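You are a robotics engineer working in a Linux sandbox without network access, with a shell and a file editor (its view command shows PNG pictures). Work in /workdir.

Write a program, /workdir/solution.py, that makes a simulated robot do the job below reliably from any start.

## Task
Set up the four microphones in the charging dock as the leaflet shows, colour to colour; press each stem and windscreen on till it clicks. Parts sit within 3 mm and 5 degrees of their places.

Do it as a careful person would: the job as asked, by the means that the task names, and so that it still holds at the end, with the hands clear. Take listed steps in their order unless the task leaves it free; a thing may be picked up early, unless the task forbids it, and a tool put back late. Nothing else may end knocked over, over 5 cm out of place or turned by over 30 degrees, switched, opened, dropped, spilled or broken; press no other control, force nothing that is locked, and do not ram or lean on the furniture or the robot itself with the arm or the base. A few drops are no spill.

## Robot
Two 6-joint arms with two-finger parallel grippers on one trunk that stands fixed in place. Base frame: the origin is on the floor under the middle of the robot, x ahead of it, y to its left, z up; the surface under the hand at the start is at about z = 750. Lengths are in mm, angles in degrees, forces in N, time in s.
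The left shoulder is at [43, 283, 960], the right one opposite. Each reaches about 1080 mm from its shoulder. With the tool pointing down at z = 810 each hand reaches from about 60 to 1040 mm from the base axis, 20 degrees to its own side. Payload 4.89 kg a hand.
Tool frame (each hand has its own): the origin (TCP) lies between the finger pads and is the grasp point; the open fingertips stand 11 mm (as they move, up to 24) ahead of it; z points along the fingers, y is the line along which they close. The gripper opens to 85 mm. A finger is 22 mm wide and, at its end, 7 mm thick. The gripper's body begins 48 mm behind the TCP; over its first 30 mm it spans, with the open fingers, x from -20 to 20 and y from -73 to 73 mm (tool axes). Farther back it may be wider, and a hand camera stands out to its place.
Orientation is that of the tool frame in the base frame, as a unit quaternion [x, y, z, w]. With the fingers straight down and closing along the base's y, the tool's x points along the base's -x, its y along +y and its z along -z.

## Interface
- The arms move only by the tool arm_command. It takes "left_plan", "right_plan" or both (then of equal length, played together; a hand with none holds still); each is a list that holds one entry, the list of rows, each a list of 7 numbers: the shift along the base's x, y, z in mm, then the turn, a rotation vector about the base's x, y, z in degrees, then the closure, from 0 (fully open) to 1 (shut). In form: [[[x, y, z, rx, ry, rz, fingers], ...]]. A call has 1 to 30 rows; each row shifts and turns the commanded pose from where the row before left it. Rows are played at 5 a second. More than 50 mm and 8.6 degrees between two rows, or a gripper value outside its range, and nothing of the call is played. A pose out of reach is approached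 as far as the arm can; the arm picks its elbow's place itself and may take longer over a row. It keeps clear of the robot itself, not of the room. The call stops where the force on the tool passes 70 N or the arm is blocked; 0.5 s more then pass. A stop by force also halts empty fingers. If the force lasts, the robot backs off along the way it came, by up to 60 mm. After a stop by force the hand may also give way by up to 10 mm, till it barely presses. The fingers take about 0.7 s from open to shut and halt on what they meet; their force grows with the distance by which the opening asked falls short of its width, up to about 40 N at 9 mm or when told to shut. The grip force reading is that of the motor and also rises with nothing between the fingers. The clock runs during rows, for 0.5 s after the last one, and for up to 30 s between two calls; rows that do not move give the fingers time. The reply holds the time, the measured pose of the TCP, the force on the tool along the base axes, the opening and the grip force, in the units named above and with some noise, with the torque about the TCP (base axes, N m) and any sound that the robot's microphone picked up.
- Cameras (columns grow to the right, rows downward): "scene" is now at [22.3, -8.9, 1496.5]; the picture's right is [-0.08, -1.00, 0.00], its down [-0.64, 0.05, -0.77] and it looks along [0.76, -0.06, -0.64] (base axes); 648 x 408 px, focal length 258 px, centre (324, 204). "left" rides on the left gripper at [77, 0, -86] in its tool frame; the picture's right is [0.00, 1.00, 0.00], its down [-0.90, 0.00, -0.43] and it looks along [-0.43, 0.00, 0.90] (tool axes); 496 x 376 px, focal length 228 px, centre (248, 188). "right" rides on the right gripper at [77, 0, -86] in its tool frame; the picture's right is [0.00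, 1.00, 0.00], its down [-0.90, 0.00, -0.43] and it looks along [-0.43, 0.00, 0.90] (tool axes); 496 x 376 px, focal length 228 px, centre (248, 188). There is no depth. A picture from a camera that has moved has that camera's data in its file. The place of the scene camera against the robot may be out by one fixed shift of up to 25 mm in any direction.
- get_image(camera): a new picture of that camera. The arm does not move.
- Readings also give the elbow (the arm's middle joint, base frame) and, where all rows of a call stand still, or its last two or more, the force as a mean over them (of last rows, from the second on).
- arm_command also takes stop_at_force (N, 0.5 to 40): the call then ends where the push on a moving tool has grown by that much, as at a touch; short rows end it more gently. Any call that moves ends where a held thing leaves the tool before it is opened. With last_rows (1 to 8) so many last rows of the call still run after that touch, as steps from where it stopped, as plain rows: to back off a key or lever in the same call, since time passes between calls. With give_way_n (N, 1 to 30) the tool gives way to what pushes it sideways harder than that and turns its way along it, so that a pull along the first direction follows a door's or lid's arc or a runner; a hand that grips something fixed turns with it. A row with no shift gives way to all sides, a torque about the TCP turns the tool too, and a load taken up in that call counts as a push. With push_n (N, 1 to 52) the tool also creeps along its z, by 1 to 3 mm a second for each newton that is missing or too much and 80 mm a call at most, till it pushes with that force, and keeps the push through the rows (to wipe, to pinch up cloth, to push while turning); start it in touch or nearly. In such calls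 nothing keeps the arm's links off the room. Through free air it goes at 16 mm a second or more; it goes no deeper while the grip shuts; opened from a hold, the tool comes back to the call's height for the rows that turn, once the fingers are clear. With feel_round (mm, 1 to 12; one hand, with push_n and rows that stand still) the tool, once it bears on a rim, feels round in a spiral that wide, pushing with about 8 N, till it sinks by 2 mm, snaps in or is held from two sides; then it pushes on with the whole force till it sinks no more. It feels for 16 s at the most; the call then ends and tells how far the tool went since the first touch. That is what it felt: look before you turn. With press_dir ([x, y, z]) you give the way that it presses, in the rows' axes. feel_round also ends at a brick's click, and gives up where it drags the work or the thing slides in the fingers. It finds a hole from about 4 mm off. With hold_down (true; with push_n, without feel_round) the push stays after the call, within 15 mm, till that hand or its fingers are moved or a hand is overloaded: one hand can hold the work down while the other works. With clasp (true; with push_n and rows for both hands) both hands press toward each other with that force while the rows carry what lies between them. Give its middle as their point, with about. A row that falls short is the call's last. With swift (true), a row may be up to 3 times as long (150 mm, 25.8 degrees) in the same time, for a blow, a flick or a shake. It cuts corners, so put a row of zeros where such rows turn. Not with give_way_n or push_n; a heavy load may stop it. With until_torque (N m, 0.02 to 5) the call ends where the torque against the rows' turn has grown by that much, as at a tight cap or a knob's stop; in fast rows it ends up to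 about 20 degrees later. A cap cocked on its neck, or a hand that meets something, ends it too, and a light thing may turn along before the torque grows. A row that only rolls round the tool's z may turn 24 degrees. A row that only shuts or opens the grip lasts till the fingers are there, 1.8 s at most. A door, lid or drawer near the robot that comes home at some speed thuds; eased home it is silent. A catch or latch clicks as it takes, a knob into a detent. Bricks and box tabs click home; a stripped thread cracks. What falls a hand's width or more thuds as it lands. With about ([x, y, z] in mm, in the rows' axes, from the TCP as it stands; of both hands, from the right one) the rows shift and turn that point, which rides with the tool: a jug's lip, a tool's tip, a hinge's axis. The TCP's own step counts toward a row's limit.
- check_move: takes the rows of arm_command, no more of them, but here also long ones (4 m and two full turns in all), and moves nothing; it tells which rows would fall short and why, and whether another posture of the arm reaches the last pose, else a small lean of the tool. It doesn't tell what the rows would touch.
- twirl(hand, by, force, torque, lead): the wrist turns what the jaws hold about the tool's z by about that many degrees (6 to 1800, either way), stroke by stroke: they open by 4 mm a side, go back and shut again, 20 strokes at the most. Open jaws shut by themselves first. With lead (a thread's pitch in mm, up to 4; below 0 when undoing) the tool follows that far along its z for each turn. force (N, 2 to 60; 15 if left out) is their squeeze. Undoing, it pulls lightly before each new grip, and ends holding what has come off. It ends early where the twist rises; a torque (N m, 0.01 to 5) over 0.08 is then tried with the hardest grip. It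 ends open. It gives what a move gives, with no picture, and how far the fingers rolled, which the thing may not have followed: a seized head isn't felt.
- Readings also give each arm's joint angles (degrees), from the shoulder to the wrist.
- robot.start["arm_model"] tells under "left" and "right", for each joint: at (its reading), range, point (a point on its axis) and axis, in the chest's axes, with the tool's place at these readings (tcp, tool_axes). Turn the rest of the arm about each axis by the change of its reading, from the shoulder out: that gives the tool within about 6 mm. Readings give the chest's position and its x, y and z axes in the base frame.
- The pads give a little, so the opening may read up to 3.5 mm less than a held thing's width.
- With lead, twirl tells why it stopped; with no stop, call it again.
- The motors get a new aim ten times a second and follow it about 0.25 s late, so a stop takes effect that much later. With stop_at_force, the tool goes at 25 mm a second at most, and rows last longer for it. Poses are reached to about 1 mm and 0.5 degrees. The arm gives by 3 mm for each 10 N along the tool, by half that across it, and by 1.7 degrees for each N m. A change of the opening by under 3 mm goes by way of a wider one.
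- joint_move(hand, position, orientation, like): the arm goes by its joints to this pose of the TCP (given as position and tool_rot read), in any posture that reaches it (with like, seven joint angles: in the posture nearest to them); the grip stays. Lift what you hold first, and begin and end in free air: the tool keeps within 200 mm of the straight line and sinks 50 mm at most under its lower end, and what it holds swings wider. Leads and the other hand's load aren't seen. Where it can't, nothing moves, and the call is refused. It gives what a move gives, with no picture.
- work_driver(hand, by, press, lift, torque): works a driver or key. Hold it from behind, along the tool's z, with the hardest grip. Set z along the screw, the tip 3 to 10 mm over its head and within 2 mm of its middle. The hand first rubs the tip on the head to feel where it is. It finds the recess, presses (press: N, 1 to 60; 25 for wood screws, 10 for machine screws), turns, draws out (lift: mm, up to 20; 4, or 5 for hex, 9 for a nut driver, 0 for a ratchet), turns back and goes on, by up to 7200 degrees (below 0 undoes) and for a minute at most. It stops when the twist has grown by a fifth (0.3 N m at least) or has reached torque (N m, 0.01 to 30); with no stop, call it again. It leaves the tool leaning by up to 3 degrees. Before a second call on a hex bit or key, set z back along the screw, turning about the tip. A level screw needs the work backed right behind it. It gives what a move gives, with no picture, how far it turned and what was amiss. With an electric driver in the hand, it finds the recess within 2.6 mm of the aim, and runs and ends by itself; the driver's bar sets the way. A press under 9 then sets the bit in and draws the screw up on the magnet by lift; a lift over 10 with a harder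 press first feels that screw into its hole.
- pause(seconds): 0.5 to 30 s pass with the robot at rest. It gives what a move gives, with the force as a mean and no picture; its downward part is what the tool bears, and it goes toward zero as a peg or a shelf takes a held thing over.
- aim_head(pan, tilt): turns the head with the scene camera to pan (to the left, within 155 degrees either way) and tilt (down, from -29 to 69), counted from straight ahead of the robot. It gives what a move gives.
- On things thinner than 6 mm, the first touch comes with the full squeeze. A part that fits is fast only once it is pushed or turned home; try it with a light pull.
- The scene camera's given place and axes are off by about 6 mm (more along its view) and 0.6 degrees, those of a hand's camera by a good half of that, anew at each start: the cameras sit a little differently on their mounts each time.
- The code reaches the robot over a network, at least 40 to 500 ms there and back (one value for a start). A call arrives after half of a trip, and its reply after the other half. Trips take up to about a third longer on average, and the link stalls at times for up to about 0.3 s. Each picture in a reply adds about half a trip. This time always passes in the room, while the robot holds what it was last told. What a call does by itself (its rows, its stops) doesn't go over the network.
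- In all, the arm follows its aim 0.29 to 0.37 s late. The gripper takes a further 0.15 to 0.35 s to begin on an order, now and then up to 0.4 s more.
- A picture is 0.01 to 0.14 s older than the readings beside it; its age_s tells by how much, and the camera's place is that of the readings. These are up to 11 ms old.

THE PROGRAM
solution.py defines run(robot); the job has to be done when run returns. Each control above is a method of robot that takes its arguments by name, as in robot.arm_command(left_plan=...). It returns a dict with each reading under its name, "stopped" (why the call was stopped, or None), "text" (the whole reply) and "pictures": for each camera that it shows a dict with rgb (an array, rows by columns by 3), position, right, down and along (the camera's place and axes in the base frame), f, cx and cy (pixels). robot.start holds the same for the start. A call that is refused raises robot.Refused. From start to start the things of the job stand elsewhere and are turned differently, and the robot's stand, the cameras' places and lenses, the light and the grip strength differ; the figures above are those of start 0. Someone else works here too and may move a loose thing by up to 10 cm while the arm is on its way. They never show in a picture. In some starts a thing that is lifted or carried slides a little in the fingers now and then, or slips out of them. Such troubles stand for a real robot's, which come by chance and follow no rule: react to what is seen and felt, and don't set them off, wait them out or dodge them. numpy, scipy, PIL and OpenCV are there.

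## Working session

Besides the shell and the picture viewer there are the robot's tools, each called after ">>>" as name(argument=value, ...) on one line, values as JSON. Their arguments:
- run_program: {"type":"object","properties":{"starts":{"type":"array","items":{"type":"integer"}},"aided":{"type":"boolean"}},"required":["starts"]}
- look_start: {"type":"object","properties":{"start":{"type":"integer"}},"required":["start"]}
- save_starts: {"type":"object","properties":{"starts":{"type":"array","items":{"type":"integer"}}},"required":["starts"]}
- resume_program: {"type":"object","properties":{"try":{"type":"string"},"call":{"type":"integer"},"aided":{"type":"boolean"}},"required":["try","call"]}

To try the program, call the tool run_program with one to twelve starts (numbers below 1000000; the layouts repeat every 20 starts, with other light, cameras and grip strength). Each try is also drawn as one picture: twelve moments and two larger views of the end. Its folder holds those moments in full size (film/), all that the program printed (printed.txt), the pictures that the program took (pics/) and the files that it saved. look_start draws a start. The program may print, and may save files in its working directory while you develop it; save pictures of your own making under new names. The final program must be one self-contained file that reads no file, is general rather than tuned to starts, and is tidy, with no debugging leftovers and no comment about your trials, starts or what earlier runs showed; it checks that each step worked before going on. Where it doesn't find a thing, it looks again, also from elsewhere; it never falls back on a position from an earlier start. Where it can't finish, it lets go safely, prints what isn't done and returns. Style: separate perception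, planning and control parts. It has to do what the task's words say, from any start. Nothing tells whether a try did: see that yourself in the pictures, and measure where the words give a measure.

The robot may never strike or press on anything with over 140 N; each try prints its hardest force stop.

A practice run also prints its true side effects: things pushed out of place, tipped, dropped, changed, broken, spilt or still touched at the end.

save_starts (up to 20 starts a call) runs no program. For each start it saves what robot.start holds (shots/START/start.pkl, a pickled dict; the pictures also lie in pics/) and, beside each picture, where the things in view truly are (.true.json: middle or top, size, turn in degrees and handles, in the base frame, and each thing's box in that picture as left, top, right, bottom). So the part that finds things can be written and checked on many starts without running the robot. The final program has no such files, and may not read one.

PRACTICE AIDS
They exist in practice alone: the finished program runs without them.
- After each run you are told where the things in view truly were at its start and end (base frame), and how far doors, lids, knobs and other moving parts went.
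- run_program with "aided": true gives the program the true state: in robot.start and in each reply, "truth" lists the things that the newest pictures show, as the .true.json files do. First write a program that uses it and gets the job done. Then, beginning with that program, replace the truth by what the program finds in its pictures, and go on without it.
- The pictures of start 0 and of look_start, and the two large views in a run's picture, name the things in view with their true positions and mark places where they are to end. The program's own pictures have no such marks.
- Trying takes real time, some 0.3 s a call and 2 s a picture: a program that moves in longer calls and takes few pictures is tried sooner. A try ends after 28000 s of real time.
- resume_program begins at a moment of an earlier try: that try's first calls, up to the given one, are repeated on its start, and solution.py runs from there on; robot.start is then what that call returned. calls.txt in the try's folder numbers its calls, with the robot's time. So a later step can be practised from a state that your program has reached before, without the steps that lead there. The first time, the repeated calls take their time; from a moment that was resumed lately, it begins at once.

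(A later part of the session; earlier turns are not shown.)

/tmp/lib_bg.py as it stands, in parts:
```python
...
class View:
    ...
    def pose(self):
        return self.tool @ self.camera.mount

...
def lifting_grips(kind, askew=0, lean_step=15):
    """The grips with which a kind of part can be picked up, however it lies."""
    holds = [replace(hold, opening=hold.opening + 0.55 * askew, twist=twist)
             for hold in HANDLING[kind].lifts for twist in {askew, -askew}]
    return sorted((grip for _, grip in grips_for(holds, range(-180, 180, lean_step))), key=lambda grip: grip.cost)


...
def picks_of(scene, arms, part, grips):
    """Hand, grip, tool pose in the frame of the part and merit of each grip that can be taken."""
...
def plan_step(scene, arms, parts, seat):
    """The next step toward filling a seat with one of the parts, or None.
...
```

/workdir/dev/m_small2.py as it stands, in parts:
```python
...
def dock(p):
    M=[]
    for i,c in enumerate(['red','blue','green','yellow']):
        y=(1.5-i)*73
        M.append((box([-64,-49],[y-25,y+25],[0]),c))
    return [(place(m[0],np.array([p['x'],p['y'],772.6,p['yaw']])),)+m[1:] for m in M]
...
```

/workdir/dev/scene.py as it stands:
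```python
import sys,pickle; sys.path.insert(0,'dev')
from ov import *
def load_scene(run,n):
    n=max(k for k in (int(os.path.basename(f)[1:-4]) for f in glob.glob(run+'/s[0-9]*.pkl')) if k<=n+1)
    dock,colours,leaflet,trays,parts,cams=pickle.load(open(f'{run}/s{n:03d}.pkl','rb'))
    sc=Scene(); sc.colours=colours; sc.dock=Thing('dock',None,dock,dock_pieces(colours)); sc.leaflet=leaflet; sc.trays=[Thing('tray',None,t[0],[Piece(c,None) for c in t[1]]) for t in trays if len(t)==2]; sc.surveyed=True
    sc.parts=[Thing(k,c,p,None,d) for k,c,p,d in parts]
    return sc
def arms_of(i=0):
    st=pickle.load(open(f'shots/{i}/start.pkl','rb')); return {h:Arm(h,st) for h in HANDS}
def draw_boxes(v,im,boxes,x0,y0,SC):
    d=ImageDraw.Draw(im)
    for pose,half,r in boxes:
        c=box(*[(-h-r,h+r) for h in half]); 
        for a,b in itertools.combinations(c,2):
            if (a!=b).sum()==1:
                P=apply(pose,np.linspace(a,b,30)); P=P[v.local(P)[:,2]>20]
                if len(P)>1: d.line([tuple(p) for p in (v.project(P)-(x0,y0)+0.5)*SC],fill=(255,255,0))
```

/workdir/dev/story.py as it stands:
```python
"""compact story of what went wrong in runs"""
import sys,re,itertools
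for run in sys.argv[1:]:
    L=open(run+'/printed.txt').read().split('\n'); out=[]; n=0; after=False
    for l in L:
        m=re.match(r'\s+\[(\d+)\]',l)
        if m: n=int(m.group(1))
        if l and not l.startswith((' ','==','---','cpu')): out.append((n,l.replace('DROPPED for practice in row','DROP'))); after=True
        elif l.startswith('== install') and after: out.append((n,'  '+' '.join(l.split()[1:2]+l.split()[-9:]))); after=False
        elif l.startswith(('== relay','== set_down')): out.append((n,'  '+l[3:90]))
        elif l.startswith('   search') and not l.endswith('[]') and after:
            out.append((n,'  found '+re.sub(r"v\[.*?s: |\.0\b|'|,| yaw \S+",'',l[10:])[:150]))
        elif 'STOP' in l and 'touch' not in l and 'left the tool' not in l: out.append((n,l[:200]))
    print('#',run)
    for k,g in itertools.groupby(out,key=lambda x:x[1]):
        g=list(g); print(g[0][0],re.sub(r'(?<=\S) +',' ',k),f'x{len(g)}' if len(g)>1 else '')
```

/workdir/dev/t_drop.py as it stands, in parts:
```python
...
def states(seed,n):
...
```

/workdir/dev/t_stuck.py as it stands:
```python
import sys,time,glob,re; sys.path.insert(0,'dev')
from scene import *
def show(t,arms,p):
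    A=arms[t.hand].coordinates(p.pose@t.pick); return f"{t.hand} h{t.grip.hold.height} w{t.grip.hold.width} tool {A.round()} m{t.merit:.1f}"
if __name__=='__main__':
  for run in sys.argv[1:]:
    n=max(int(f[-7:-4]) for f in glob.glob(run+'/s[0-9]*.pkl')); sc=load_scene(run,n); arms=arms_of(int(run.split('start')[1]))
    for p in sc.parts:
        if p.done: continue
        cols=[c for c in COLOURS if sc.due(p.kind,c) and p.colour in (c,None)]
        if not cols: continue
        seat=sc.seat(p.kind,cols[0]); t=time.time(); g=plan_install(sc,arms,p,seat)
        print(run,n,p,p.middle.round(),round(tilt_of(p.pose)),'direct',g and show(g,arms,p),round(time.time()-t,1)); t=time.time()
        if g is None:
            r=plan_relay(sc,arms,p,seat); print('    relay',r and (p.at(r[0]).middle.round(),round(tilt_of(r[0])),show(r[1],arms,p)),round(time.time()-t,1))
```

>>> run_program(starts=[1010,1001], aided=true)

```text
start 1010: the program ran to its end; ended at 797 s after 353 calls; force stops 0; side effects: none; picture: runs/026_start1010/film.png
truly, at the start (base frame, mm): microphone base middle [789.0, -418.0, 787.0], turned 2.0 degrees; battery pack middle [626.0, 98.0, 790.0], turned -88.0 degrees; microphone base middle [633.0, -423.0, 787.0], turned 2.0 degrees; battery pack middle [704.0, 100.0, 790.0], turned -88.0 degrees; microphone base middle [867.0, -415.0, 787.0], turned 2.0 degrees; battery pack middle [782.0, 102.0, 790.0], turned -88.0 degrees; microphone base middle [711.0, -421.0, 787.0], turned 2.0 degrees; battery pack middle [860.0, 104.0, 790.0], turned -88.0 degrees; gooseneck stem middle [707.0, 13.0, 860.0], turned -88.0 degrees; foam windscreen middle [862.0, 58.0, 790.0], turned -88.0 degrees; gooseneck stem middle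 [863.0, 17.0, 860.0], turned -88.0 degrees; foam windscreen middle [784.0, 56.0, 790.0], turned -88.0 degrees; gooseneck stem middle [629.0, 11.0, 860.0], turned -88.0 degrees; foam windscreen middle [706.0, 54.0, 790.0], turned -88.0 degrees; gooseneck stem middle [785.0, 15.0, 860.0], turned -88.0 degrees; foam windscreen middle [628.0, 52.0, 790.0], turned -88.0 degrees
truly, at the end (base frame, mm): microphone base middle [756.0, -75.0, 779.0], turned -90.0 degrees; battery pack middle [785.0, -296.0, 790.0], turned -90.0 degrees; microphone base middle [755.0, -148.0, 779.0], turned -90.0 degrees; battery pack middle [787.0, -223.0, 790.0], turned -90.0 degrees; microphone base middle [756.0, -222.0, 779.0], turned -90.0 degrees; battery pack middle [785.0, -148.0, 790.0], turned -90.0 degrees; microphone base middle [755.0, -295.0, 779.0], turned -90.0 degrees; battery pack middle [786.0, -74.0, 790.0], turned -90.0 degrees; gooseneck stem middle [753.0, -75.0, 871.0], turned -82.0 degrees; foam windscreen middle [753.0, -75.0, 953.0], turned -20.0 degrees; gooseneck stem middle [752.0, -148.0, 871.0], turned -91.0 degrees; foam windscreen middle [752.0, -148.0, 953.0], turned -164.0 degrees; gooseneck stem middle [753.0, -222.0, 871.0], turned -91.0 degrees; foam windscreen middle [753.0, -222.0, 953.0], turned -15.0 degrees; gooseneck stem middle [752.0, -295.0, 871.0], turned -82.0 degrees; foam windscreen middle [752.0, -295.0, 953.0], turned -8.0 degrees
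 l 7r d[  0.    0.  -22.5] {'stop_at_force': 8.0} at [860.0, 57.5, 802.2] F [-0.5, -0.2, 0.0] w 40.6 0.1   
   [332] t748.6 l 3r d[0. 0. 0.]  at [860.0, 57.5, 802.2] F [-0.3, 0.4, 0.7] w 27.9 24.1   
   [333] t750.9 l 7r d[ 0.  0. 52.]  at [859.8, 58.1, 853.8] F [-0.6, 0.7, 0.6] w 27.9 24.0   
   [334] t755.3 l 16r d[-107.7 -133.1  162.4]  at [750.4, -73.8, 1016.7] F [0.6, 0.4, -0.4] w 27.9 24.0   
   fit held red windscreen v[335] s0.89 n89 at [750.4 -74.1 984.2] tilt 0.7 moved [ 0.5  0.  -1.2] truth [750.0, -74.0, 1005.0] yaw -20.0 tilt 0 err [ 0.2 -0.  -0.8] pred  [-0.1 -0.   0.3]
   fit red stem v[335] s0.83 n95 at [752.8 -75.5 781.8] yaw -0.2 tilt 0.2 moved [ 0.5 -0.  -0. ] truth [753.0, -75.0, 871.0] yaw -82.0 tilt 0 err [-0.3 -0.2 -0.7] pred  [-0.8 -0.2 -0.7]
   [336] t758.0 l 6r d[  2.6  -0.8 -22.4] {'stop_at_force': 8.0} at [754.7, -76.7, 994.2] F [0.1, 0.1, 0.1] w 27.9 24.1   
   [337] t759.3 l 2r d[-1.8  1.4  0.1] {'stop_at_force': 8.0} at [752.9, -76.1, 994.2] F [0.8, -0.4, -0.3] w 27.9 23.7   
   [338] t760.6 l 2r d[-0.4  0.9  0.1] {'stop_at_force': 8.0} at [752.4, -74.7, 994.2] F [-0.3, 0.0, 0.4] w 27.9 23.9   
   [339] t764.0 l 14r d[  0.    0.  -33.3] {'stop_at_force': 6} at [753.2, -74.4, 965.1] F [-0.1, -0.3, 1.4] w 27.9 23.3 STOP stopped in row 13 (left hand): touch  ('HEARD', 'snap')
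   [340] t765.9 l 3r d[0. 0. 0.]  at [753.1, -74.4, 965.2] F [0.1, 0.8, -0.6] w 39.0 0.0   
   [341] t768.0 l 6r d[ 0.  0. 42.]  at [753.4, -74.6, 1005.5] F [0.7, -0.6, 0.2] w 39.0 0.1   
   fit red windscreen v[342] s1.00 n100 at [752.8 -74.7 932.6] yaw -0.2 tilt 0.2 moved [ 0.1  0.3 -0.2] truth [753.0, -75.0, 953.0] yaw -20.0 tilt 0 err [-0.3  0.4 -0.4] pred  [-0.4  0.1 -0.2]
== sweep [ 756. -185.  772.]
   [343] t773.0 l 18r d[-232.9  474.8   83.8]  at [517.1, 400.5, 1092.1] F [0.8, 0.6, 0.0] w 38.8 0.1   
   [344] t777.3 r 16r d[223.3 159.4 -94.2]  at [742.2, -240.5, 996.2] F [-0.8, 0.8, -0.3] w 38.8 0.1   
   [345] t779.4 r 3r d[0. 0. 0.]  at [742.1, -240.6, 996.2] F [-0.3, -0.6, -0.1] w 85.2 0.2   
   [347] t783.0 r 11r d[-1.1 46.5  5.8]  at [741.3, -192.3, 1002.4] F [-0.2, 0.5, 0.0] w 85.2 0.1   
   [349] t787.0 r 13r d[-126.    30.2  -51. ]  at [614.5, -162.8, 950.0] F [0.5, -0.1, 0.3] w 85.2 0.0   
   [351] t791.5 r 15r d[121.1  29.5  45.6]  at [737.5, -133.0, 995.8] F [0.6, 0.4, 0.5] w 85.2 0.0   
   [353] t796.5 r 14r d[-217.3 -266.4   92.9]  at [518.1, -399.4, 1091.4] F [0.2, -0.2, -0.8] w 85.2 0.0   
All four microphones are set up.
cpu 83.3
-

start 1001: the program ran to its end; ended at 735 s after 338 calls; force stops 0; side effects: none; picture: runs/026_start1001/film.png
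truly, at the start (base frame, mm): microphone base middle [858.0, -432.0, 787.0], turned 1.0 degrees; battery pack middle [696.0, 113.0, 790.0], turned -97.0 degrees; microphone base middle [702.0, -434.0, 787.0], turned 1.0 degrees; battery pack middle [774.0, 104.0, 790.0], turned -97.0 degrees; microphone base middle [936.0, -432.0, 787.0], turned 1.0 degrees; battery pack middle [851.0, 95.0, 790.0], turned -97.0 degrees; microphone base middle [780.0, -433.0, 787.0], turned 1.0 degrees; battery pack middle [929.0, 85.0, 790.0], turned -97.0 degrees; gooseneck stem middle [763.0, 18.0, 860.0], turned -97.0 degrees; foam windscreen middle [923.0, 39.0, 790.0], turned -97.0 degrees; gooseneck stem middle [918.0, -1.0, 860.0], turned -97.0 degrees; foam windscreen middle [846.0, 49.0, 790.0], turned -97.0 degrees; gooseneck stem middle [686.0, 27.0, 860.0], turned -97.0 degrees; foam windscreen middle [768.0, 58.0, 790.0], turned -97.0 degrees; gooseneck stem middle [841.0, 8.0, 860.0], turned -97.0 degrees; foam windscreen middle [691.0, 68.0, 790.0], turned -97.0 degrees
truly, at the end (base frame, mm): microphone base middle [805.0, -75.0, 779.0], turned -90.0 degrees; battery pack middle [835.0, -296.0, 790.0], turned -90.0 degrees; microphone base middle [805.0, -149.0, 779.0], turned -90.0 degrees; battery pack middle [837.0, -222.0, 790.0], turned -90.0 degrees; microphone base middle [807.0, -222.0, 779.0], turned -90.0 degrees; battery pack middle [835.0, -149.0, 790.0], turned -90.0 degrees; microphone base middle [805.0, -295.0, 779.0], turned -90.0 degrees; battery pack middle [836.0, -76.0, 790.0], turned -90.0 degrees; gooseneck stem middle [802.0, -75.0, 871.0], turned -95.0 degrees; foam windscreen middle [802.0, -75.0, 953.0], turned -24.0 degrees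; gooseneck stem middle [802.0, -149.0, 871.0], turned -117.0 degrees; foam windscreen middle [802.0, -149.0, 953.0], turned -158.0 degrees; gooseneck stem middle [804.0, -222.0, 871.0], turned -97.0 degrees; foam windscreen middle [804.0, -222.0, 953.0], turned -169.0 degrees; gooseneck stem middle [802.0, -295.0, 871.0], turned -101.0 degrees; foam windscreen middle [802.0, -295.0, 953.0], turned -165.0 degrees
 [316] t686.2 l 6r d[  0.4  -0.1 -20.7] {'stop_at_force': 8.0} at [922.6, 43.4, 827.5] F [0.1, 0.3, -0.2] w 39.6 0.2   
   [317] t688.4 l 7r d[  0.    0.  -21.7] {'stop_at_force': 8.0} at [923.3, 42.8, 806.1] F [0.4, 0.2, -0.6] w 39.6 0.1   
   [318] t690.3 l 3r d[0. 0. 0.]  at [923.3, 42.8, 806.3] F [0.0, 0.2, 0.5] w 27.6 39.4   
   [319] t692.4 l 7r d[ 0.  0. 52.]  at [923.0, 43.1, 858.1] F [0.2, -0.6, -0.1] w 27.6 39.1   
   [320] t696.8 l 16r d[-125.1 -118.   162.5]  at [797.7, -75.1, 1020.4] F [0.1, 1.0, 0.3] w 27.6 39.9   
   fit held red windscreen v[321] s0.98 n82 at [802.2 -74.8 984.7] tilt 0.7 moved [ 0.5  0.5 -0.6] truth [801.0, -75.0, 1004.0] yaw -24.0 tilt 0 err [1.  0.2 0.7] pred  [ 0.6 -0.3  1.3]
   fit red stem v[321] s0.89 n136 at [802.6 -75.7 782.4] yaw -0.1 tilt 0.1 moved [0.7 0.1 0. ] truth [802.0, -76.0, 871.0] yaw -95.0 tilt 0 err [ 0.6  0.4 -0.1] pred  [-0.1  0.4 -0.1]
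   [322] t699.1 l 6r d[  0.7  -0.5 -22.2] {'stop_at_force': 8.0} at [798.5, -75.9, 998.8] F [0.5, 0.2, -0.6] w 27.6 39.9   
   [323] t700.2 l 2r d[-0.1  0.4 -0.4] {'stop_at_force': 8.0} at [798.5, -75.6, 997.9] F [1.1, 0.4, 0.6] w 27.6 39.9   
   [324] t703.8 l 14r d[  0.   0. -33.] {'stop_at_force': 6} at [798.8, -75.1, 969.1] F [0.9, 0.0, 0.4] w 27.6 39.7 STOP stopped in row 14 (left hand): touch  ('HEARD', 'snap')
   [325] t705.5 l 3r d[0. 0. 0.]  at [798.8, -75.1, 969.1] F [0.6, -0.6, 0.7] w 38.8 0.1   
   [326] t707.5 l 6r d[ 0.  0. 42.]  at [798.8, -75.3, 1011.2] F [-0.3, -1.1, 0.5] w 38.8 0.1   
   fit red windscreen v[327] s0.94 n107 at [803.2 -75.4 933.3] yaw 89.8 tilt 0.1 moved [ 0.7  0.1 -0.1] truth [802.0, -75.0, 953.0] yaw -24.0 tilt 0 err [ 1.2 -0.3  0.3] pred  [ 0.5 -0.4  0.4]
== sweep [ 806. -185.  772.]
   [328] t712.2 l 18r d[-278.9  475.2   78.4]  at [519.5, 399.7, 1089.7] F [0.3, 0.0, -0.2] w 38.8 0.0   
   [329] t716.7 r 17r d[276.7 165.2 -98.1]  at [796.5, -234.9, 991.7] F [0.1, 0.5, -0.2] w 39.8 0.1   
   [330] t718.6 r 3r d[0. 0. 0.]  at [796.5, -235.0, 991.8] F [-0.1, -0.5, 0.1] w 85.4 0.1   
   [332] t722.0 r 11r d[-0.2 41.9  5.1]  at [796.2, -192.0, 997.0] F [0.1, 0.3, -0.2] w 85.4 0.1   
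   [334] t725.7 r 13r d[-123.8   27.5  -46.9]  at [672.4, -165.3, 949.9] F [0.0, -0.1, -0.4] w 85.4 0.1   
   [336] t729.9 r 15r d[113.5  26.4  41.5]  at [786.6, -138.5, 991.3] F [0.2, 0.2, 0.1] w 85.4 0.0   
   [338] t734.5 r 14r d[-267.  -261.4   98.6]  at [518.2, -400.1, 1090.0] F [0.3, -0.3, 0.5] w 85.4 0.1   
All four microphones are set up.
cpu 86.8
-
```

```bash
cd /workdir; grep -E "leant|hardest|recover|Trouble|Traceback" runs/026_*/printed.txt | cut -c1-250; cat /tmp/drop11.txt
```

```text
0 lay 2 blue base relay [-6. 23. 44.] lev 772.01 tilt 90 up [-1.  0.  0.] picks 39 12 s
1 lay 18 green windscreen relay [-41.  56.  39.] lev 796.01 tilt 90 up [-1.  0.  0.] picks 255 7 s
2 lay 14 red base relay [  9. 131.  44.] lev 772.01 tilt 90 up [-1. -0.  0.] picks 9 8 s
4 lay 13 yellow base NONE [ -20. -214.   23.] lev 770.01 tilt 90 up [0. 1. 0.] picks 0 3 s
5 lay 8 red windscreen relay [83. 83. -7.] lev 750 tilt 90 up [-1.  0.  0.] picks 3 6 s
6 lay 1 blue stem relay [113. 173.  22.] lev 786.01 tilt 90 up [-1.  0.  0.] picks 11 9 s
7 lay 2 red battery relay [153. 191.  -1.] lev 750 tilt 180 up [-0. -0. -1.] picks 0 7 s
11 lay 5 green battery relay [10. 43. 45.] lev 796.01 tilt 180 up [-0. -0. -1.] picks 66 4 s
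12 lay 14 red base relay [-43.  93.  44.] lev 772.01 tilt 90 up [-1.  0.  0.] picks 39 10 s
18 lay 9 blue base NONE [-191. -175.   -4.] lev 750 tilt 180 up [-0.  0. -1.] picks 15 6 s
25 lay 6 red battery relay [ 82. 110.  -4.] lev 750 tilt 90 up [0. 1. 0.] picks 5 5 s
26 lay 11 blue windscreen NONE [121. 145.  -7.] lev 750 tilt 90 up [-1.  0.  0.] picks 0 12 s
29 lay 11 yellow windscreen relay [-87.  69.  -7.] lev 750 tilt 90 up [-1.  0.  0.] picks 32 3 s
30 lay 15 red windscreen relay [111. 201.  29.] lev 786.01 tilt 90 up [-1.  0.  0.] picks 129 4 s
38 lay 14 green windscreen relay [-145.   67.   -1.] lev 750 tilt 180 up [-0.  0. -1.] picks 67 6 s
42 lay 7 green base NONE [  32. -128.   49.] lev 796.01 tilt 90 up [0. 1. 0.] picks 0 7 s
43 lay 17 yellow battery relay [ -8. -36.  42.] lev 796.01 tilt 90 up [0. 1. 0.] picks 148 8 s
44 lay 15 green battery relay [177.  93. -15.] lev 750 tilt 90 up [-1.  0.  0.] picks 12 6 s
45 lay 10 red battery NONE [133. 194.  21.] lev 786.01 tilt 90 up [-1.  0.  0.] picks 0 6 s
50 lay 12 red battery relay [ 25. 193.  32.] lev 786.01 tilt 90 up [0. 1. 0.] picks 0 10 s
51 lay 11 red battery relay [ 13. 272.  13.] lev 778.01 tilt 90 up [-1.  0.  0.] picks 54 8 s
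57 lay 13 yellow stem relay [-206.   90.  -14.] lev 750 tilt 90 up [-1.  0.  0.] picks 90 10 s
61 lay 19 green stem relay [-36. 120.  32.] lev 796.01 tilt 90 up [-1.  0.  0.] picks 92 8 s
64 lay 6 blue battery relay [ 43. 130.  31.] lev 796.01 tilt 90 up [-1.  0.  0.] picks 65 4 s
66 lay 17 yellow battery relay [-251.   26.  -15.] lev 750 tilt 90 up [-1.  0.  0.] picks 152 7 s
69 lay 16 yellow windscreen relay [-31. -13.  39.] lev 796.01 tilt 90 up [-1.  0.  0.] picks 208 9 s
73 lay 11 red battery relay [ 13. 189.  32.] lev 786.01 tilt 90 up [0. 1. 0.] picks 0 12 s
76 lay 18 yellow windscreen NONE [-53. 165.  -1.] lev 750 tilt 0 up [0. 0. 1.] picks 0 11 s
79 lay 16 green windscreen relay [-94.  57.  -7.] lev 750 tilt 90 up [-1. -0.  0.] picks 232 7 s
80 lay 18 yellow stem relay [ 46. 184.  22.] lev 786.01 tilt 90 up [-1.  0.  0.] picks 10 9 s
81 lay 16 blue battery relay [ 88.  63. -15.] lev 750 tilt 90 up [-1. -0.  0.] picks 6 4 s
88 lay 15 green battery relay [ 94.  77. -15.] lev 750 tilt 90 up [-1.  0.  0.] picks 11 5 s
89 lay 11 red base NONE [ 26. -53.  42.] lev 796.01 tilt 180 up [-0.  0. -1.] picks 36 6 s
90 lay 12 blue stem NONE [125. 100. -14.] lev 750 tilt 90 up [-1.  0.  0.] picks 0 8 s
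93 lay 2 green windscreen relay [-34. 175.  35.] lev 786.01 tilt 180 up [-0.  0. -1.] picks 74 4 s
95 lay 15 blue battery relay [ 78. 263.  13.] lev 778.01 tilt 90 up [-1.  0.  0.] picks 13 4 s
96 lay 19 green base NONE [  96. -207.   16.] lev 770.01 tilt 180 up [-0.  0. -1.] picks 0 3 s
101 lay 8 red battery relay [119.  86. -15.] lev 750 tilt 90 up [-1. -0.  0.] picks 16 5 s
102 lay 6 green battery relay [ -4. 106.  31.] lev 796.01 tilt 90 up [-1.  0.  0.] picks 98 3 s
107 lay 14 red windscreen relay [138.  40.  -7.] lev 750 tilt 90 up [-1.  0.  0.] picks 1 39 s
110 lay 12 green battery relay [-16. 133.  31.] lev 796.01 tilt 90 up [-1.  0.  0.] picks 58 3 s
111 lay 11 yellow windscreen relay [-89.  64.  -7.] lev 750 tilt 90 up [-1.  0.  0.] picks 152 5 s
115 lay 9 blue stem NONE [ 55. -66.   8.] lev 772.01 tilt 90 up [-1.  0.  0.] picks 0 7 s
116 lay 12 blue battery relay [ 44. 308.  27.] lev 778.01 tilt 180 up [-0.  0. -1.] picks 33 4 s
117 lay 19 green base NONE [ 203. -260.   -4.] lev 750 tilt 180 up [-0.  0. -1.] picks 0 4 s
119 lay 12 blue base NONE [-118. -208.   23.] lev 770.01 tilt 90 up [0. 1. 0.] picks 0 4 s
120 lay 10 green battery relay [ 56. 429. -15.] lev 750 tilt 90 up [-1.  0.  0.] picks 71 6 s
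123 lay 0 blue stem relay [  1. 111.  32.] lev 796.01 tilt 90 up [-1.  0.  0.] picks 81 9 s
126 lay 1 green windscreen relay [-46. 197.  35.] lev 786.01 tilt 180 up [-0.  0. -1.] picks 75 5 s
127 lay 3 red battery relay [ 91. 150.  -1.] lev 750 tilt 180 up [-0.  0. -1.] picks 8 5 s
128 lay 14 green battery relay [ 81.  98. -15.] lev 750 tilt 90 up [-1.  0.  0.] picks 0 5 s
129 lay 18 green stem relay [ 4. 12. 32.] lev 796.01 tilt 90 up [-1.  0.  0.] picks 67 8 s
130 lay 17 blue battery relay [113. 120. -15.] lev 750 tilt 90 up [-1.  0.  0.] picks 12 4 s
134 lay 0 green base NONE [  95. -259.   23.] lev 770.01 tilt 90 up [-0.  1.  0.] picks 0 4 s
135 lay 18 blue stem relay [123. -28. -14.] lev 750 tilt 90 up [-1.  0.  0.] picks 4 10 s
141 lay 16 green battery relay [ 90. 101. -15.] lev 750 tilt 90 up [-1.  0.  0.] picks 6 7 s
143 lay 3 blue stem relay [ 6. 88. 32.] lev 796.01 tilt 90 up [-1.  0.  0.] picks 48 8 s
145 lay 2 red battery relay [ 80. 117. -15.] lev 750 tilt 90 up [-1.  0.  0.] picks 3 6 s
146 lay 3 green stem relay [-32. -47.  32.] lev 796.01 tilt 90 up [-1. -0.  0.] picks 82 10 s
147 lay 5 blue windscreen relay [ 32. 181.  29.] lev 786.01 tilt 90 up [-1.  0.  0.] picks 150 8 s
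148 lay 19 blue battery relay [15. 45. 42.] lev 796.01 tilt 90 up [0. 1. 0.] picks 144 5 s
154 lay 6 blue windscreen relay [-147.   52.   -1.] lev 750 tilt 180 up [-0.  0. -1.] picks 67 7 s
159 lay 15 red base NONE [  6. -45.  49.] lev 796.01 tilt 90 up [-0.  1.  0.] picks 0 4 s
161 lay 2 yellow stem relay [  98. -235.    6.] lev 770.01 tilt 90 up [-1. -0.  0.] picks 47 8 s
163 lay 17 red battery relay [  8. 163.  21.] lev 786.01 tilt 90 up [-1.  0.  0.] picks 0 7 s
165 lay 17 green windscreen relay [ 8. 62. 39.] lev 796.01 tilt 90 up [-1. -0.  0.] picks 0 6 s
168 lay 18 green windscreen relay [-13.  12.  45.] lev 796.01 tilt 180 up [-0.  0. -1.] picks 18 4 s
170 lay 8 blue stem relay [123. 363. -14.] lev 750 tilt 90 up [-1.  0.  0.] picks 34 10 s
171 lay 11 blue battery relay [ -6. 135.  45.] lev 796.01 tilt 180 up [-0.  0. -1.] picks 50 5 s
177 lay 6 red base NONE [  28. -212.   23.] lev 770.01 tilt 90 up [0. 1. 0.] picks 0 4 s
189 lay 16 red windscreen relay [120. 130.  -7.] lev 750 tilt 90 up [-1. -0.  0.] picks 106 12 s
194 lay 15 green windscreen relay [-66. 117.  15.] lev 772.01 tilt 90 up [-1.  0.  0.] picks 66 4 s
195 lay 17 blue stem relay [155. 111. -14.] lev 750 tilt 90 up [-1.  0.  0.] picks 10 8 s
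196 lay 12 red windscreen relay [102.  41.  -1.] lev 750 tilt 180 up [-0.  0. -1.] picks 19 9 s
198 lay 11 red battery relay [112. 264.  13.] lev 778.01 tilt 90 up [-1.  0.  0.] picks 38 5 s
199 lay 11 green stem NONE [  71. -171.  -14.] lev 750 tilt 90 up [-1.  0.  0.] picks 0 5 s
[(('base', 'NONE'), 10), (('base', 'direct'), 34), (('base', 'relay'), 3), (('battery', 'NONE'), 1), (('battery', 'direct'), 26), (('battery', 'relay'), 27), (('stem', 'NONE'), 3), (('stem', 'direct'), 27), (('stem', 'relay'), 12), (('windscreen', 'NONE'), 2), (('windscreen', 'direct'), 37), (('windscreen', 'relay'), 18)]
```

```bash
cd /workdir; grep -E "slipped|left the tool" runs/*/printed.txt | cut -c1-260 | head -50; echo; grep -E "DROPPED" runs/*/printed.txt | awk -F: '{print $1, $2}' | awk '{print $NF}' | sort | uniq -c; grep -E "no room to grip|was not found|Not done" runs/*/printed.txt | sort | uniq -c
```

```text
runs/006_start4/printed.txt:   [61] t122.9 r 25r d[-114.3  189.3  -34.3]  at [920.8, -311.9, 856.6] F [-0.4, 0.3, -0.5] w 0.0 17.4 STOP stopped in row 1 (right hand): the held thing left the tool  
runs/006_start4/printed.txt:FAILED base green Trouble('the right hand was held up: stopped in row 1 (right hand): the held thing left the tool; the commanded pose is now the measured one')
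runs/010_start11/printed.txt:   [67] t169.5 r 18r d[-121.9  196.1  -36. ]  at [888.3, -217.1, 972.3] F [0.3, -0.2, -0.6] w 0.2 23.2 STOP stopped in row 7 (right hand): the held thing left the tool  
runs/010_start11/printed.txt:green base: it slipped out of the fingers
runs/010_start8/printed.txt:   [226] t492.4 r 7r d[ 0.  0. 52.]  at [670.1, 108.8, 1004.1] F [0.0, 0.0, -0.2] w 0.0 15.4 STOP stopped in row 7 (right hand): the held thing left the tool  
runs/010_start8/printed.txt:green stem: it slipped out of the fingers
runs/010_start9/printed.txt:   [49] t132.2 r 18r d[ 24.2 128.8 -35.4]  at [793.3, -259.1, 1035.9] F [-1.0, 0.6, 0.3] w 0.0 20.6 STOP stopped in row 10 (right hand): the held thing left the tool  
runs/010_start9/printed.txt:yellow base: it slipped out of the fingers
runs/011_start15/printed.txt:   [327] t761.5 l 7r d[ 0.  0. 52.]  at [621.2, -213.0, 827.3] F [-0.1, 0.4, 0.2] w 0.1 22.5 STOP stopped in row 7 (left hand): the held thing left the tool  
runs/011_start15/printed.txt:green stem: it slipped out of the fingers
runs/012_start57/printed.txt:green base: it slipped out of the fingers
runs/012_start57/printed.txt:green stem: it slipped out of the fingers
runs/013_start14/printed.txt:   [112] t276.7 r 7r d[ 0.  0. 52.]  at [684.4, -368.1, 859.0] F [1.1, 0.2, -0.8] w 0.0 33.1 STOP stopped in row 7 (right hand): the held thing left the tool  
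runs/013_start14/printed.txt:blue base: it slipped out of the fingers
runs/023_start1022/printed.txt:   [334] t738.7 r 3r d[0. 0. 0.]  at [866.3, 68.1, 824.0] F [-1.1, -0.7, 1.4] w 0.2 23.9 STOP stopped in row 1 (right hand): the held thing left the tool  
runs/023_start1128/printed.txt:   [620] t1337.9 l 21r d[ 154.1 -103.3  167.9]  at [586.1, -123.8, 930.5] F [0.9, 1.0, -1.4] w 0.0 29.9 STOP stopped in row 7 (left hand): the held thing left the tool  
runs/023_start1128/printed.txt:yellow stem: it slipped out of the fingers
runs/023_start1128/printed.txt:   [650] t1410.5 l 26r d[-245.5  466.4 -169.5]  at [530.5, 204.5, 877.5] F [0.1, 1.2, 0.3] w 0.0 32.2 STOP stopped in row 23 (left hand): the held thing left the tool  
runs/023_start66/printed.txt:   [530] t1183.3 r 3r d[0. 0. 0.]  at [921.7, -113.5, 779.3] F [0.0, -0.3, -0.8] w 0.2 28.0 STOP stopped in row 3 (right hand): the held thing left the tool  
runs/023_start66/printed.txt:   [669] t1509.3 l 7r d[ 0.  0. 52.]  at [923.5, 6.5, 788.4] F [0.5, -0.2, 0.0] w 0.0 27.0 STOP stopped in row 4 (left hand): the held thing left the tool  
runs/023_start66/printed.txt:blue stem: it slipped out of the fingers
runs/023_start66/printed.txt:   [781] t1790.2 l 25r d[-184.3  146.7 -185.7]  at [739.7, -34.0, 1037.3] F [0.3, -0.1, 0.1] w 0.0 26.3 STOP stopped in row 8 (left hand): the held thing left the tool  
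runs/023_start66/printed.txt:   [955] t2193.9 l 3r d[0. 0. 0.]  at [612.1, 74.8, 781.3] F [-0.3, 0.6, -0.7] w 0.1 29.3 STOP stopped in row 2 (left hand): the held thing left the tool  
runs/023_start66/printed.txt:   [983] t2259.8 l 7r d[ 0.  0. 52.]  at [627.8, 64.8, 788.4] F [-0.3, -0.5, 1.3] w 0.3 29.3 STOP stopped in row 3 (left hand): the held thing left the tool  
runs/023_start66/printed.txt:blue stem: it slipped out of the fingers
runs/024_start10/printed.txt:   [60] t176.5 r 20r d[ 45.7 127.  -22.4]  at [735.5, -232.2, 861.2] F [-0.5, -0.9, 1.1] w 0.1 31.1 STOP stopped in row 12 (right hand): the held thing left the tool  
runs/024_start10/printed.txt:yellow base: it slipped out of the fingers
runs/024_start10/printed.txt:   [88] t238.1 r 7r d[ 0.  0. 52.]  at [731.5, -291.8, 861.6] F [-0.7, 0.3, 0.5] w 0.0 30.2 STOP stopped in row 7 (right hand): the held thing left the tool  
runs/024_start10/printed.txt:yellow base: it slipped out of the fingers
runs/024_start10/printed.txt:   [470] t1144.1 l 22r d[-47.2 -58.7   1.4]  at [555.9, -101.6, 831.8] F [-0.2, 0.1, -0.2] w 0.2 33.7 STOP stopped in row 22 (left hand): the held thing left the tool ['hardest press of base, trunk or arm so far: 45 N', 'stops so f
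runs/024_start10/printed.txt:red stem: it slipped out of the fingers

     22 base
     29 battery
     34 stem
     22 windscreen
      1 runs/011_start13/printed.txt:Not done: red battery, blue stem, blue windscreen
      1 runs/011_start14/printed.txt:Not done: red battery, yellow stem, red windscreen, yellow windscreen
      1 runs/011_start15/printed.txt:Not done: red battery, red windscreen
      1 runs/011_start16/printed.txt:Not done: yellow battery
      2 runs/011_start16/printed.txt:blue windscreen: it was not found
      5 runs/013_start13/printed.txt:red battery: there is no room to grip it
      1 runs/013_start14/printed.txt:Not done: blue stem, blue windscreen
     11 runs/013_start14/printed.txt:blue stem: it was not found
      3 runs/013_start16/printed.txt:red battery: it was not found
      1 runs/015_start66/printed.txt:Not done: red base, blue base, green base, yellow base, red battery, blue battery, green battery, yellow battery, red stem, blue stem, green stem, yellow stem, red windscreen, blue windscreen, green windscreen, yellow windscreen
      1 runs/015_start66/printed.txt:Stopped: Trouble('the dock was not found')
      1 runs/024_start13/printed.txt:Not done: yellow stem, yellow windscreen
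      9 runs/024_start13/printed.txt:yellow stem: there is no room to grip it
```

```bash
cd /workdir; grep -A25 -E "base: DROPPED" runs/*/printed.txt | grep -E "DROPPED|search base" | cut -c1-260 | head -60; cat dev/drop.py | head -8; cat dev/slides.py | head -30
```

```text
runs/011_start13/printed.txt:yellow base: DROPPED for practice in row 2 of 19
runs/011_start13/printed.txt-   search base yellow v[55, 57, 59, 61] 2.3s: ['[ 756.  -289.6  769.6] y83 t0 truth [756.0, -290.0, 787.0] yaw -7.0 tilt 0 err [ 0.   0.4 -0.4]']
runs/011_start14/printed.txt:yellow base: DROPPED for practice in row 13 of 18
runs/011_start14/printed.txt-   search base yellow v[54, 56, 58, 60] 2.1s: ['[ 806.4 -232.4  768.2] y1 t15 truth [806.0, -237.0, 785.0] yaw -89.0 tilt 16 err [ 0.5  0.3 -0.3]']
runs/011_start14/printed.txt:red base: DROPPED for practice in row 11 of 20
runs/011_start14/printed.txt-   search base red v[139, 141, 143, 145] 1.0s: ['[ 819.3 -151.2  796.2] y32 t1 truth [819.0, -151.0, 813.0] yaw -58.0 tilt 0 err [ 0.5 -0.2  0.2]']
runs/011_start15/printed.txt:yellow base: DROPPED for practice in row 14 of 18
runs/011_start15/printed.txt:blue base: DROPPED for practice in row 3 of 18
runs/011_start15/printed.txt-   search base blue v[103, 105, 107, 109] 1.2s: ['[ 675.1 -199.5  750.2] y74 t0 truth [674.0, -199.0, 767.0] yaw -16.0 tilt 0 err [ 1.1 -0.6  0.2]']
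runs/011_start16/printed.txt:blue base: DROPPED for practice in row 15 of 19
runs/011_start16/printed.txt-   search base blue v[88, 90, 92, 94] 1.3s: ['[790.8 -46.6 771.8] y4 t0 truth [790.0, -47.0, 789.0] yaw -86.0 tilt 0 err [ 0.7  0.4 -0.2]']
runs/013_start13/printed.txt:yellow base: DROPPED for practice in row 6 of 19
runs/013_start13/printed.txt-   search base yellow v[55, 57, 59, 61] 2.7s: ['[ 772.2 -182.7  771.1] y58 t0 truth [773.0, -183.0, 789.0] yaw -32.0 tilt 0 err [-0.8  0.3 -0.9]']
runs/013_start13/printed.txt:blue base: DROPPED for practice in row 9 of 19
runs/013_start13/printed.txt-   search base blue v[117, 119, 121, 123] 1.3s: ['[623.7 -32.8 749.4] y49 t0 truth [624.0, -33.0, 767.0] yaw -41.0 tilt 0 err [-0.3  0.2 -0.6]']
runs/013_start13/printed.txt:red base: DROPPED for practice in row 0 of 21
runs/013_start13/printed.txt-   search base red v[168, 170, 172, 174] 1.7s: ['[ 824.2 -317.9  769.5] y91 t0 truth [825.0, -318.0, 787.0] yaw 1.0 tilt 0 err [-0.8  0.1 -0.5]']
runs/013_start14/printed.txt:green base: DROPPED for practice in row 2 of 17
runs/013_start14/printed.txt-   search base green v[73, 75, 77, 79] 2.6s: ['[ 905.1 -282.6  760.8] y90 t16 truth [906.0, -278.0, 777.0] yaw -1.0 tilt 15 err [-0.2 -0.   0.2]']
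runs/013_start14/printed.txt:red base: DROPPED for practice in row 0 of 19
runs/013_start14/printed.txt-   search base red v[165, 167, 169, 171] 1.8s: ['[ 841.3 -364.4  770. ] y89 t0 truth [841.0, -364.0, 787.0] yaw -2.0 tilt 0 err [ 0.3 -0.4 -0. ]']
runs/013_start15/printed.txt:yellow base: DROPPED for practice in row 9 of 18
runs/013_start15/printed.txt-   search base yellow v[54, 56, 58, 60] 1.8s: ['[ 790.3 -139.6  771.8] y39 t0 truth [790.0, -139.0, 789.0] yaw -51.0 tilt 0 err [ 0.3 -0.6 -0.2]']
runs/013_start15/printed.txt:blue base: DROPPED for practice in row 15 of 18
runs/013_start16/printed.txt:blue base: DROPPED for practice in row 17 of 19
runs/013_start16/printed.txt-   search base blue v[94, 96, 98, 100] 2.1s: ['[806.3 -44.2 767.2] y-1 t13 truth [806.0, -49.0, 784.0] yaw -91.0 tilt 13 err [ 0.2  1.  -0.2]']
runs/013_start16/printed.txt:red base: DROPPED for practice in row 12 of 22
runs/013_start16/printed.txt-   search base red v[140, 142, 144] 1.4s: ['[816.6 -56.9 797.5] y21 t0 truth [816.0, -57.0, 813.0] yaw -68.0 tilt 0 err [0.6 0.1 1.5]']
runs/023_start1022/printed.txt:green base: DROPPED for practice in row 16 of 18
runs/023_start1022/printed.txt-   search base green v[91, 93, 95, 97] 1.4s: []
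runs/023_start1022/printed.txt-   search base green v[99, 101, 103, 105] 2.6s: ['[ 809.1 -122.2  766.7] y0 t7 truth [808.0, -122.0, 784.0] yaw -90.0 tilt 7 err [-0.8 -0.2 -0.5]']
runs/023_start1022/printed.txt:red base: DROPPED for practice in row 0 of 20
runs/023_start1022/printed.txt-   search base red v[154, 156, 158, 160] 1.8s: ['[ 841.1 -299.8  770.1] y95 t0 truth [841.0, -300.0, 787.0] yaw 5.0 tilt 0 err [0.1 0.2 0.1]']
runs/023_start1118/printed.txt:red base: DROPPED for practice in row 1 of 19
runs/023_start1118/printed.txt-   search base red v[109, 111, 113, 115] 1.7s: ['[ 824.1 -306.9  769.6] y78 t0 truth [824.0, -307.0, 787.0] yaw -11.0 tilt 0 err [ 0.1  0.1 -0.4]']
runs/023_start1128/printed.txt:yellow base: DROPPED for practice in row 11 of 18
runs/023_start1128/printed.txt-   search base yellow v[73, 75, 77, 79] 1.6s: ['[ 797.6 -154.9  771.6] y27 t0 truth [797.0, -155.0, 789.0] yaw -63.0 tilt 0 err [ 0.6  0.1 -0.4]']
runs/023_start1128/printed.txt:blue base: DROPPED for practice in row 6 of 18
runs/023_start1128/printed.txt-   search base blue v[136, 138, 140, 142] 1.2s: ['[643.2 -51.6 749.7] y45 t0 truth [643.0, -51.0, 767.0] yaw -45.0 tilt 0 err [ 0.2 -0.6 -0.3]']
runs/023_start66/printed.txt:green base: DROPPED for practice in row 3 of 17
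runs/023_start66/printed.txt-   search base green v[72, 74, 76, 78] 1.8s: ['[ 929.7 -213.   750.4] y97 t0 truth [929.0, -212.0, 767.0] yaw 7.0 tilt 0 err [ 0.7 -1.   0.4]']
runs/023_start66/printed.txt:blue base: DROPPED for practice in row 11 of 18
runs/023_start66/printed.txt-   search base blue v[115, 117, 119, 121] 1.6s: ['[702.2 -52.1 762.4] y35 t18 truth [697.0, -54.0, 779.0] yaw -54.0 tilt 18 err [ 0.9 -1.  -0.4]']

# ---- practice only: let parts fall on their way ----
_follow, _install, _D = Hand.follow, Job.install, {'seen': set(), 'arm': False}
DROP_P = {'base': 0.4, 'battery': 0.5, 'stem': 0.5, 'windscreen': 0.5}
def _inst(s, part, colour, transfer):
    if 'rng' not in _D: _D['rng'] = np.random.default_rng(int(s.scene.dock.pose[0, 3] * 1e4) % 100000)
    _D['arm'] = (part.kind, colour) not in _D['seen'] and _D['rng'].random() < DROP_P[part.kind]
    _D['seen'].add((part.kind, colour))
"""first in-hand look of each carry: how far the part is from where it was gripped"""
import sys,re,numpy as np
n=0
for run in sys.argv[1:]:
    armed=False
    for l in open(run+'/printed.txt'):
        if l.startswith(('== install','== relay')): cur=l.strip(); armed=False; lifted=False
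        if re.search(r'd\[ *0\. +0\. +\d\d\.\d*\]',l) and float(re.search(r' w (\S+) (\S+)',l).group(2))>10 and not lifted: armed=lifted=True
        if 'left the tool' in l: print(run[5:],cur[11:60],'SLIP',l.strip()[:60]); armed=False; n+=1
        if armed and l.startswith('   fit') and 'truth' in l:
            armed=False; n+=1; e=np.array(l.split('pred')[1].strip(' []\n').split(),float); tilt=float(re.search(r'truth.*tilt (\S+)',l).group(1))
            if np.abs(e).max()>2.9 or tilt>1: print(run[5:],cur[11:60],e,'tilt',tilt,l.split()[2:4])
print(n,'carries')
```

```bash
cd /workdir; export OMP_NUM_THREADS=1 OPENBLAS_NUM_THREADS=1; cat > dev/t_none.py <<'E'
"""collect synthetic dead ends (no bases)"""
import sys; sys.path.insert(0,'dev')
from t_drop import *
out=[]
for k,i,sc,arms,p,seat,lev in states(int(sys.argv[1]),int(sys.argv[2])):
    if p.kind=='base': continue
    if any(any(picks_of(sc,arms,p,lifting_grips(p.kind,a,s))) for a,s in ((0,15),(0,5),(15,5),(30,5))): continue
    if plan_step(sc,arms,[p],seat) is None:
        out.append((sys.argv[1],k)); print(sys.argv[1],k,'lay',i,p,(p.middle-sc.dock.pose[:3,3]).round(),'lev',lev,'axis',p.pose[:3,2].round(2),flush=True)
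E
(timeout 550 python3 dev/t_none.py 11 600 > /tmp/n1.txt 2>&1 &); timeout 550 python3 dev/t_none.py 12 600 > /tmp/n2.txt 2>&1; cat /tmp/n1.txt /tmp/n2.txt; python3 dev/t_stuck.py runs/024_start13; grep -n "no room" runs/024_start13/printed.txt | head -3; python3 dev/story.py runs/024_start13 | sed -n 1,60p | cut -c1-200
```

```text
11 26 lay 11 blue windscreen [121. 145.  -7.] lev 750 axis [-0.97  0.24  0.  ]
11 76 lay 18 yellow windscreen [-53. 165.  -1.] lev 750 axis [0. 0. 1.]
11 90 lay 12 blue stem [125. 100. -14.] lev 750 axis [-0.71 -0.7   0.  ]
11 115 lay 9 blue stem [ 55. -66.   8.] lev 772.01 axis [ 0.04 -1.    0.  ]
11 199 lay 11 green stem [  71. -171.  -14.] lev 750 axis [1.   0.07 0.  ]
11 260 lay 1 red windscreen [ 78. 143.  -7.] lev 750 axis [-0.55  0.84  0.  ]
11 261 lay 4 red stem [ -8. 161. -14.] lev 750 axis [ 1.   -0.06  0.  ]
11 380 lay 6 red windscreen [141. 179.  -1.] lev 750 axis [0. 0. 1.]
11 553 lay 0 blue stem [ 29. 175. -14.] lev 750 axis [-0.99 -0.15  0.  ]
12 35 lay 15 blue stem [158. 112. -14.] lev 750 axis [-0.26 -0.96  0.  ]
12 141 lay 0 blue stem [154. 189. -14.] lev 750 axis [ 0.13 -0.99  0.  ]
12 342 lay 14 green windscreen [10. 84. 39.] lev 796.01 axis [ 0.71 -0.7   0.  ]
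12 365 lay 18 yellow stem [ 71.  13. -14.] lev 750 axis [-0.03 -1.    0.  ]
12 429 lay 9 blue stem [56. 47.  8.] lev 772.01 axis [-0.03 -1.    0.  ]
12 471 lay 2 blue stem [-81. -16. -14.] lev 750 axis [ 0.01 -1.    0.  ]
12 473 lay 7 blue stem [119. 174. -14.] lev 750 axis [ 1. -0.  0.]
12 480 lay 7 blue stem [ 64.  22. -14.] lev 750 axis [-0.02  1.    0.  ]
12 484 lay 7 red battery [301. 319. -15.] lev 750 axis [-0.91  0.42  0.  ]
12 532 lay 14 green stem [140. 134. -14.] lev 750 axis [0.11 0.99 0.  ]
12 537 lay 16 blue windscreen [110. 157.  -7.] lev 750 axis [-0.96  0.29  0.  ]
runs/024_start13 587 yellow stem [726.  82. 757.] 90 direct None 1.1
    relay None 5.1
248:yellow stem: there is no room to grip it
415:yellow stem: there is no room to grip it
432:yellow stem: there is no room to grip it
# runs/024_start13
193 yellow stem: DROP 1 of 13 
202   found stem yellow [[813.7 81.8 757.1] y90 t90 truth [725 82 758] tilt 90 err [ 0.2 0.1 -0.9]] 
220   found stem yellow [[814.8 82.6 757. ] y90 t90 truth [725 82 758] tilt 90 err [ 1.3 0.3 -0.9]] 
229 yellow stem: there is no room to grip it 
229   install right h165 w11.2 lean 0 short 0.0 tw0.0 m9.0 
240 green stem: DROP 4 of 11 
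249   found stem green [[739.9 -34.4 803. ] y-143 t90 truth [794 -105 804] tilt 91 err [-0.7 0. -1. ]] 
257   install right h70 w7.4 lean -55 short 0.0 tw0.0 m-0.1 
294 blue stem: DROP 2 of 10 
302   found stem blue [[856. 40.7 778.6] y91 t98 truth [919 -22 767] tilt 97 err [-1.2 0.6 -0.9]] 
310   install right h70 w7.4 lean -60 short 0.0 tw0.0 m-2.4 
338 red stem: DROP 2 of 6 
347   found stem red [[778.4 65.5 755.8] y96 t24 truth [778 102 837] tilt 24 err [-0.8 -0.4 -0.5]] 
357   install left h165 w11.2 lean 0 short 0.0 tw0.0 m8.6 
395 yellow stem: there is no room to grip it 
404   found stem yellow [[814.3 83.2 757.1] y-90 t90 truth [725 83 758] tilt 90 err [ 0.8 -0.4 -0.8]] 
413 yellow stem: there is no room to grip it 
413   install right h19 w28 lean 0 short 0.0 tw0.0 m8.7 
488 yellow stem: there is no room to grip it 
497   found stem yellow [[814.1 83.5 757.4] y91 t90 truth [725 83 758] tilt 90 err [ 0.6 -0.4 -0.5] [811.3 83.8 767.2] y90 t90 truth [725 83 758] tilt 90 err [- 
506 yellow stem: there is no room to grip it 
515   found stem yellow [[814.7 83.4 757.1] y90 t90 truth [725 83 758] tilt 90 err [ 1.2 -0.1 -0.8]] 
524 yellow stem: there is no room to grip it 
541   found stem yellow [[814.3 83.5 756.9] y-90 t90 truth [725 83 758] tilt 90 err [ 0.8 -0.2 -1. ]] 
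550 yellow stem: there is no room to grip it 
559   found stem yellow [[814. 83.5 757.4] y-91 t90 truth [725 83 758] tilt 90 err [ 0.5 -0.4 -0.5] [811.4 83.9 767.2] y90 t90 truth [725 83 758] tilt 90 err [ 
568 yellow stem: there is no room to grip it 
577   found stem yellow [[814.5 83.1 757.2] y-90 t90 truth [725 83 758] tilt 90 err [ 1. -0.5 -0.7]] 
586 yellow stem: there is no room to grip it 
596 Not done: yellow stem, yellow windscreen 
596 - 
```

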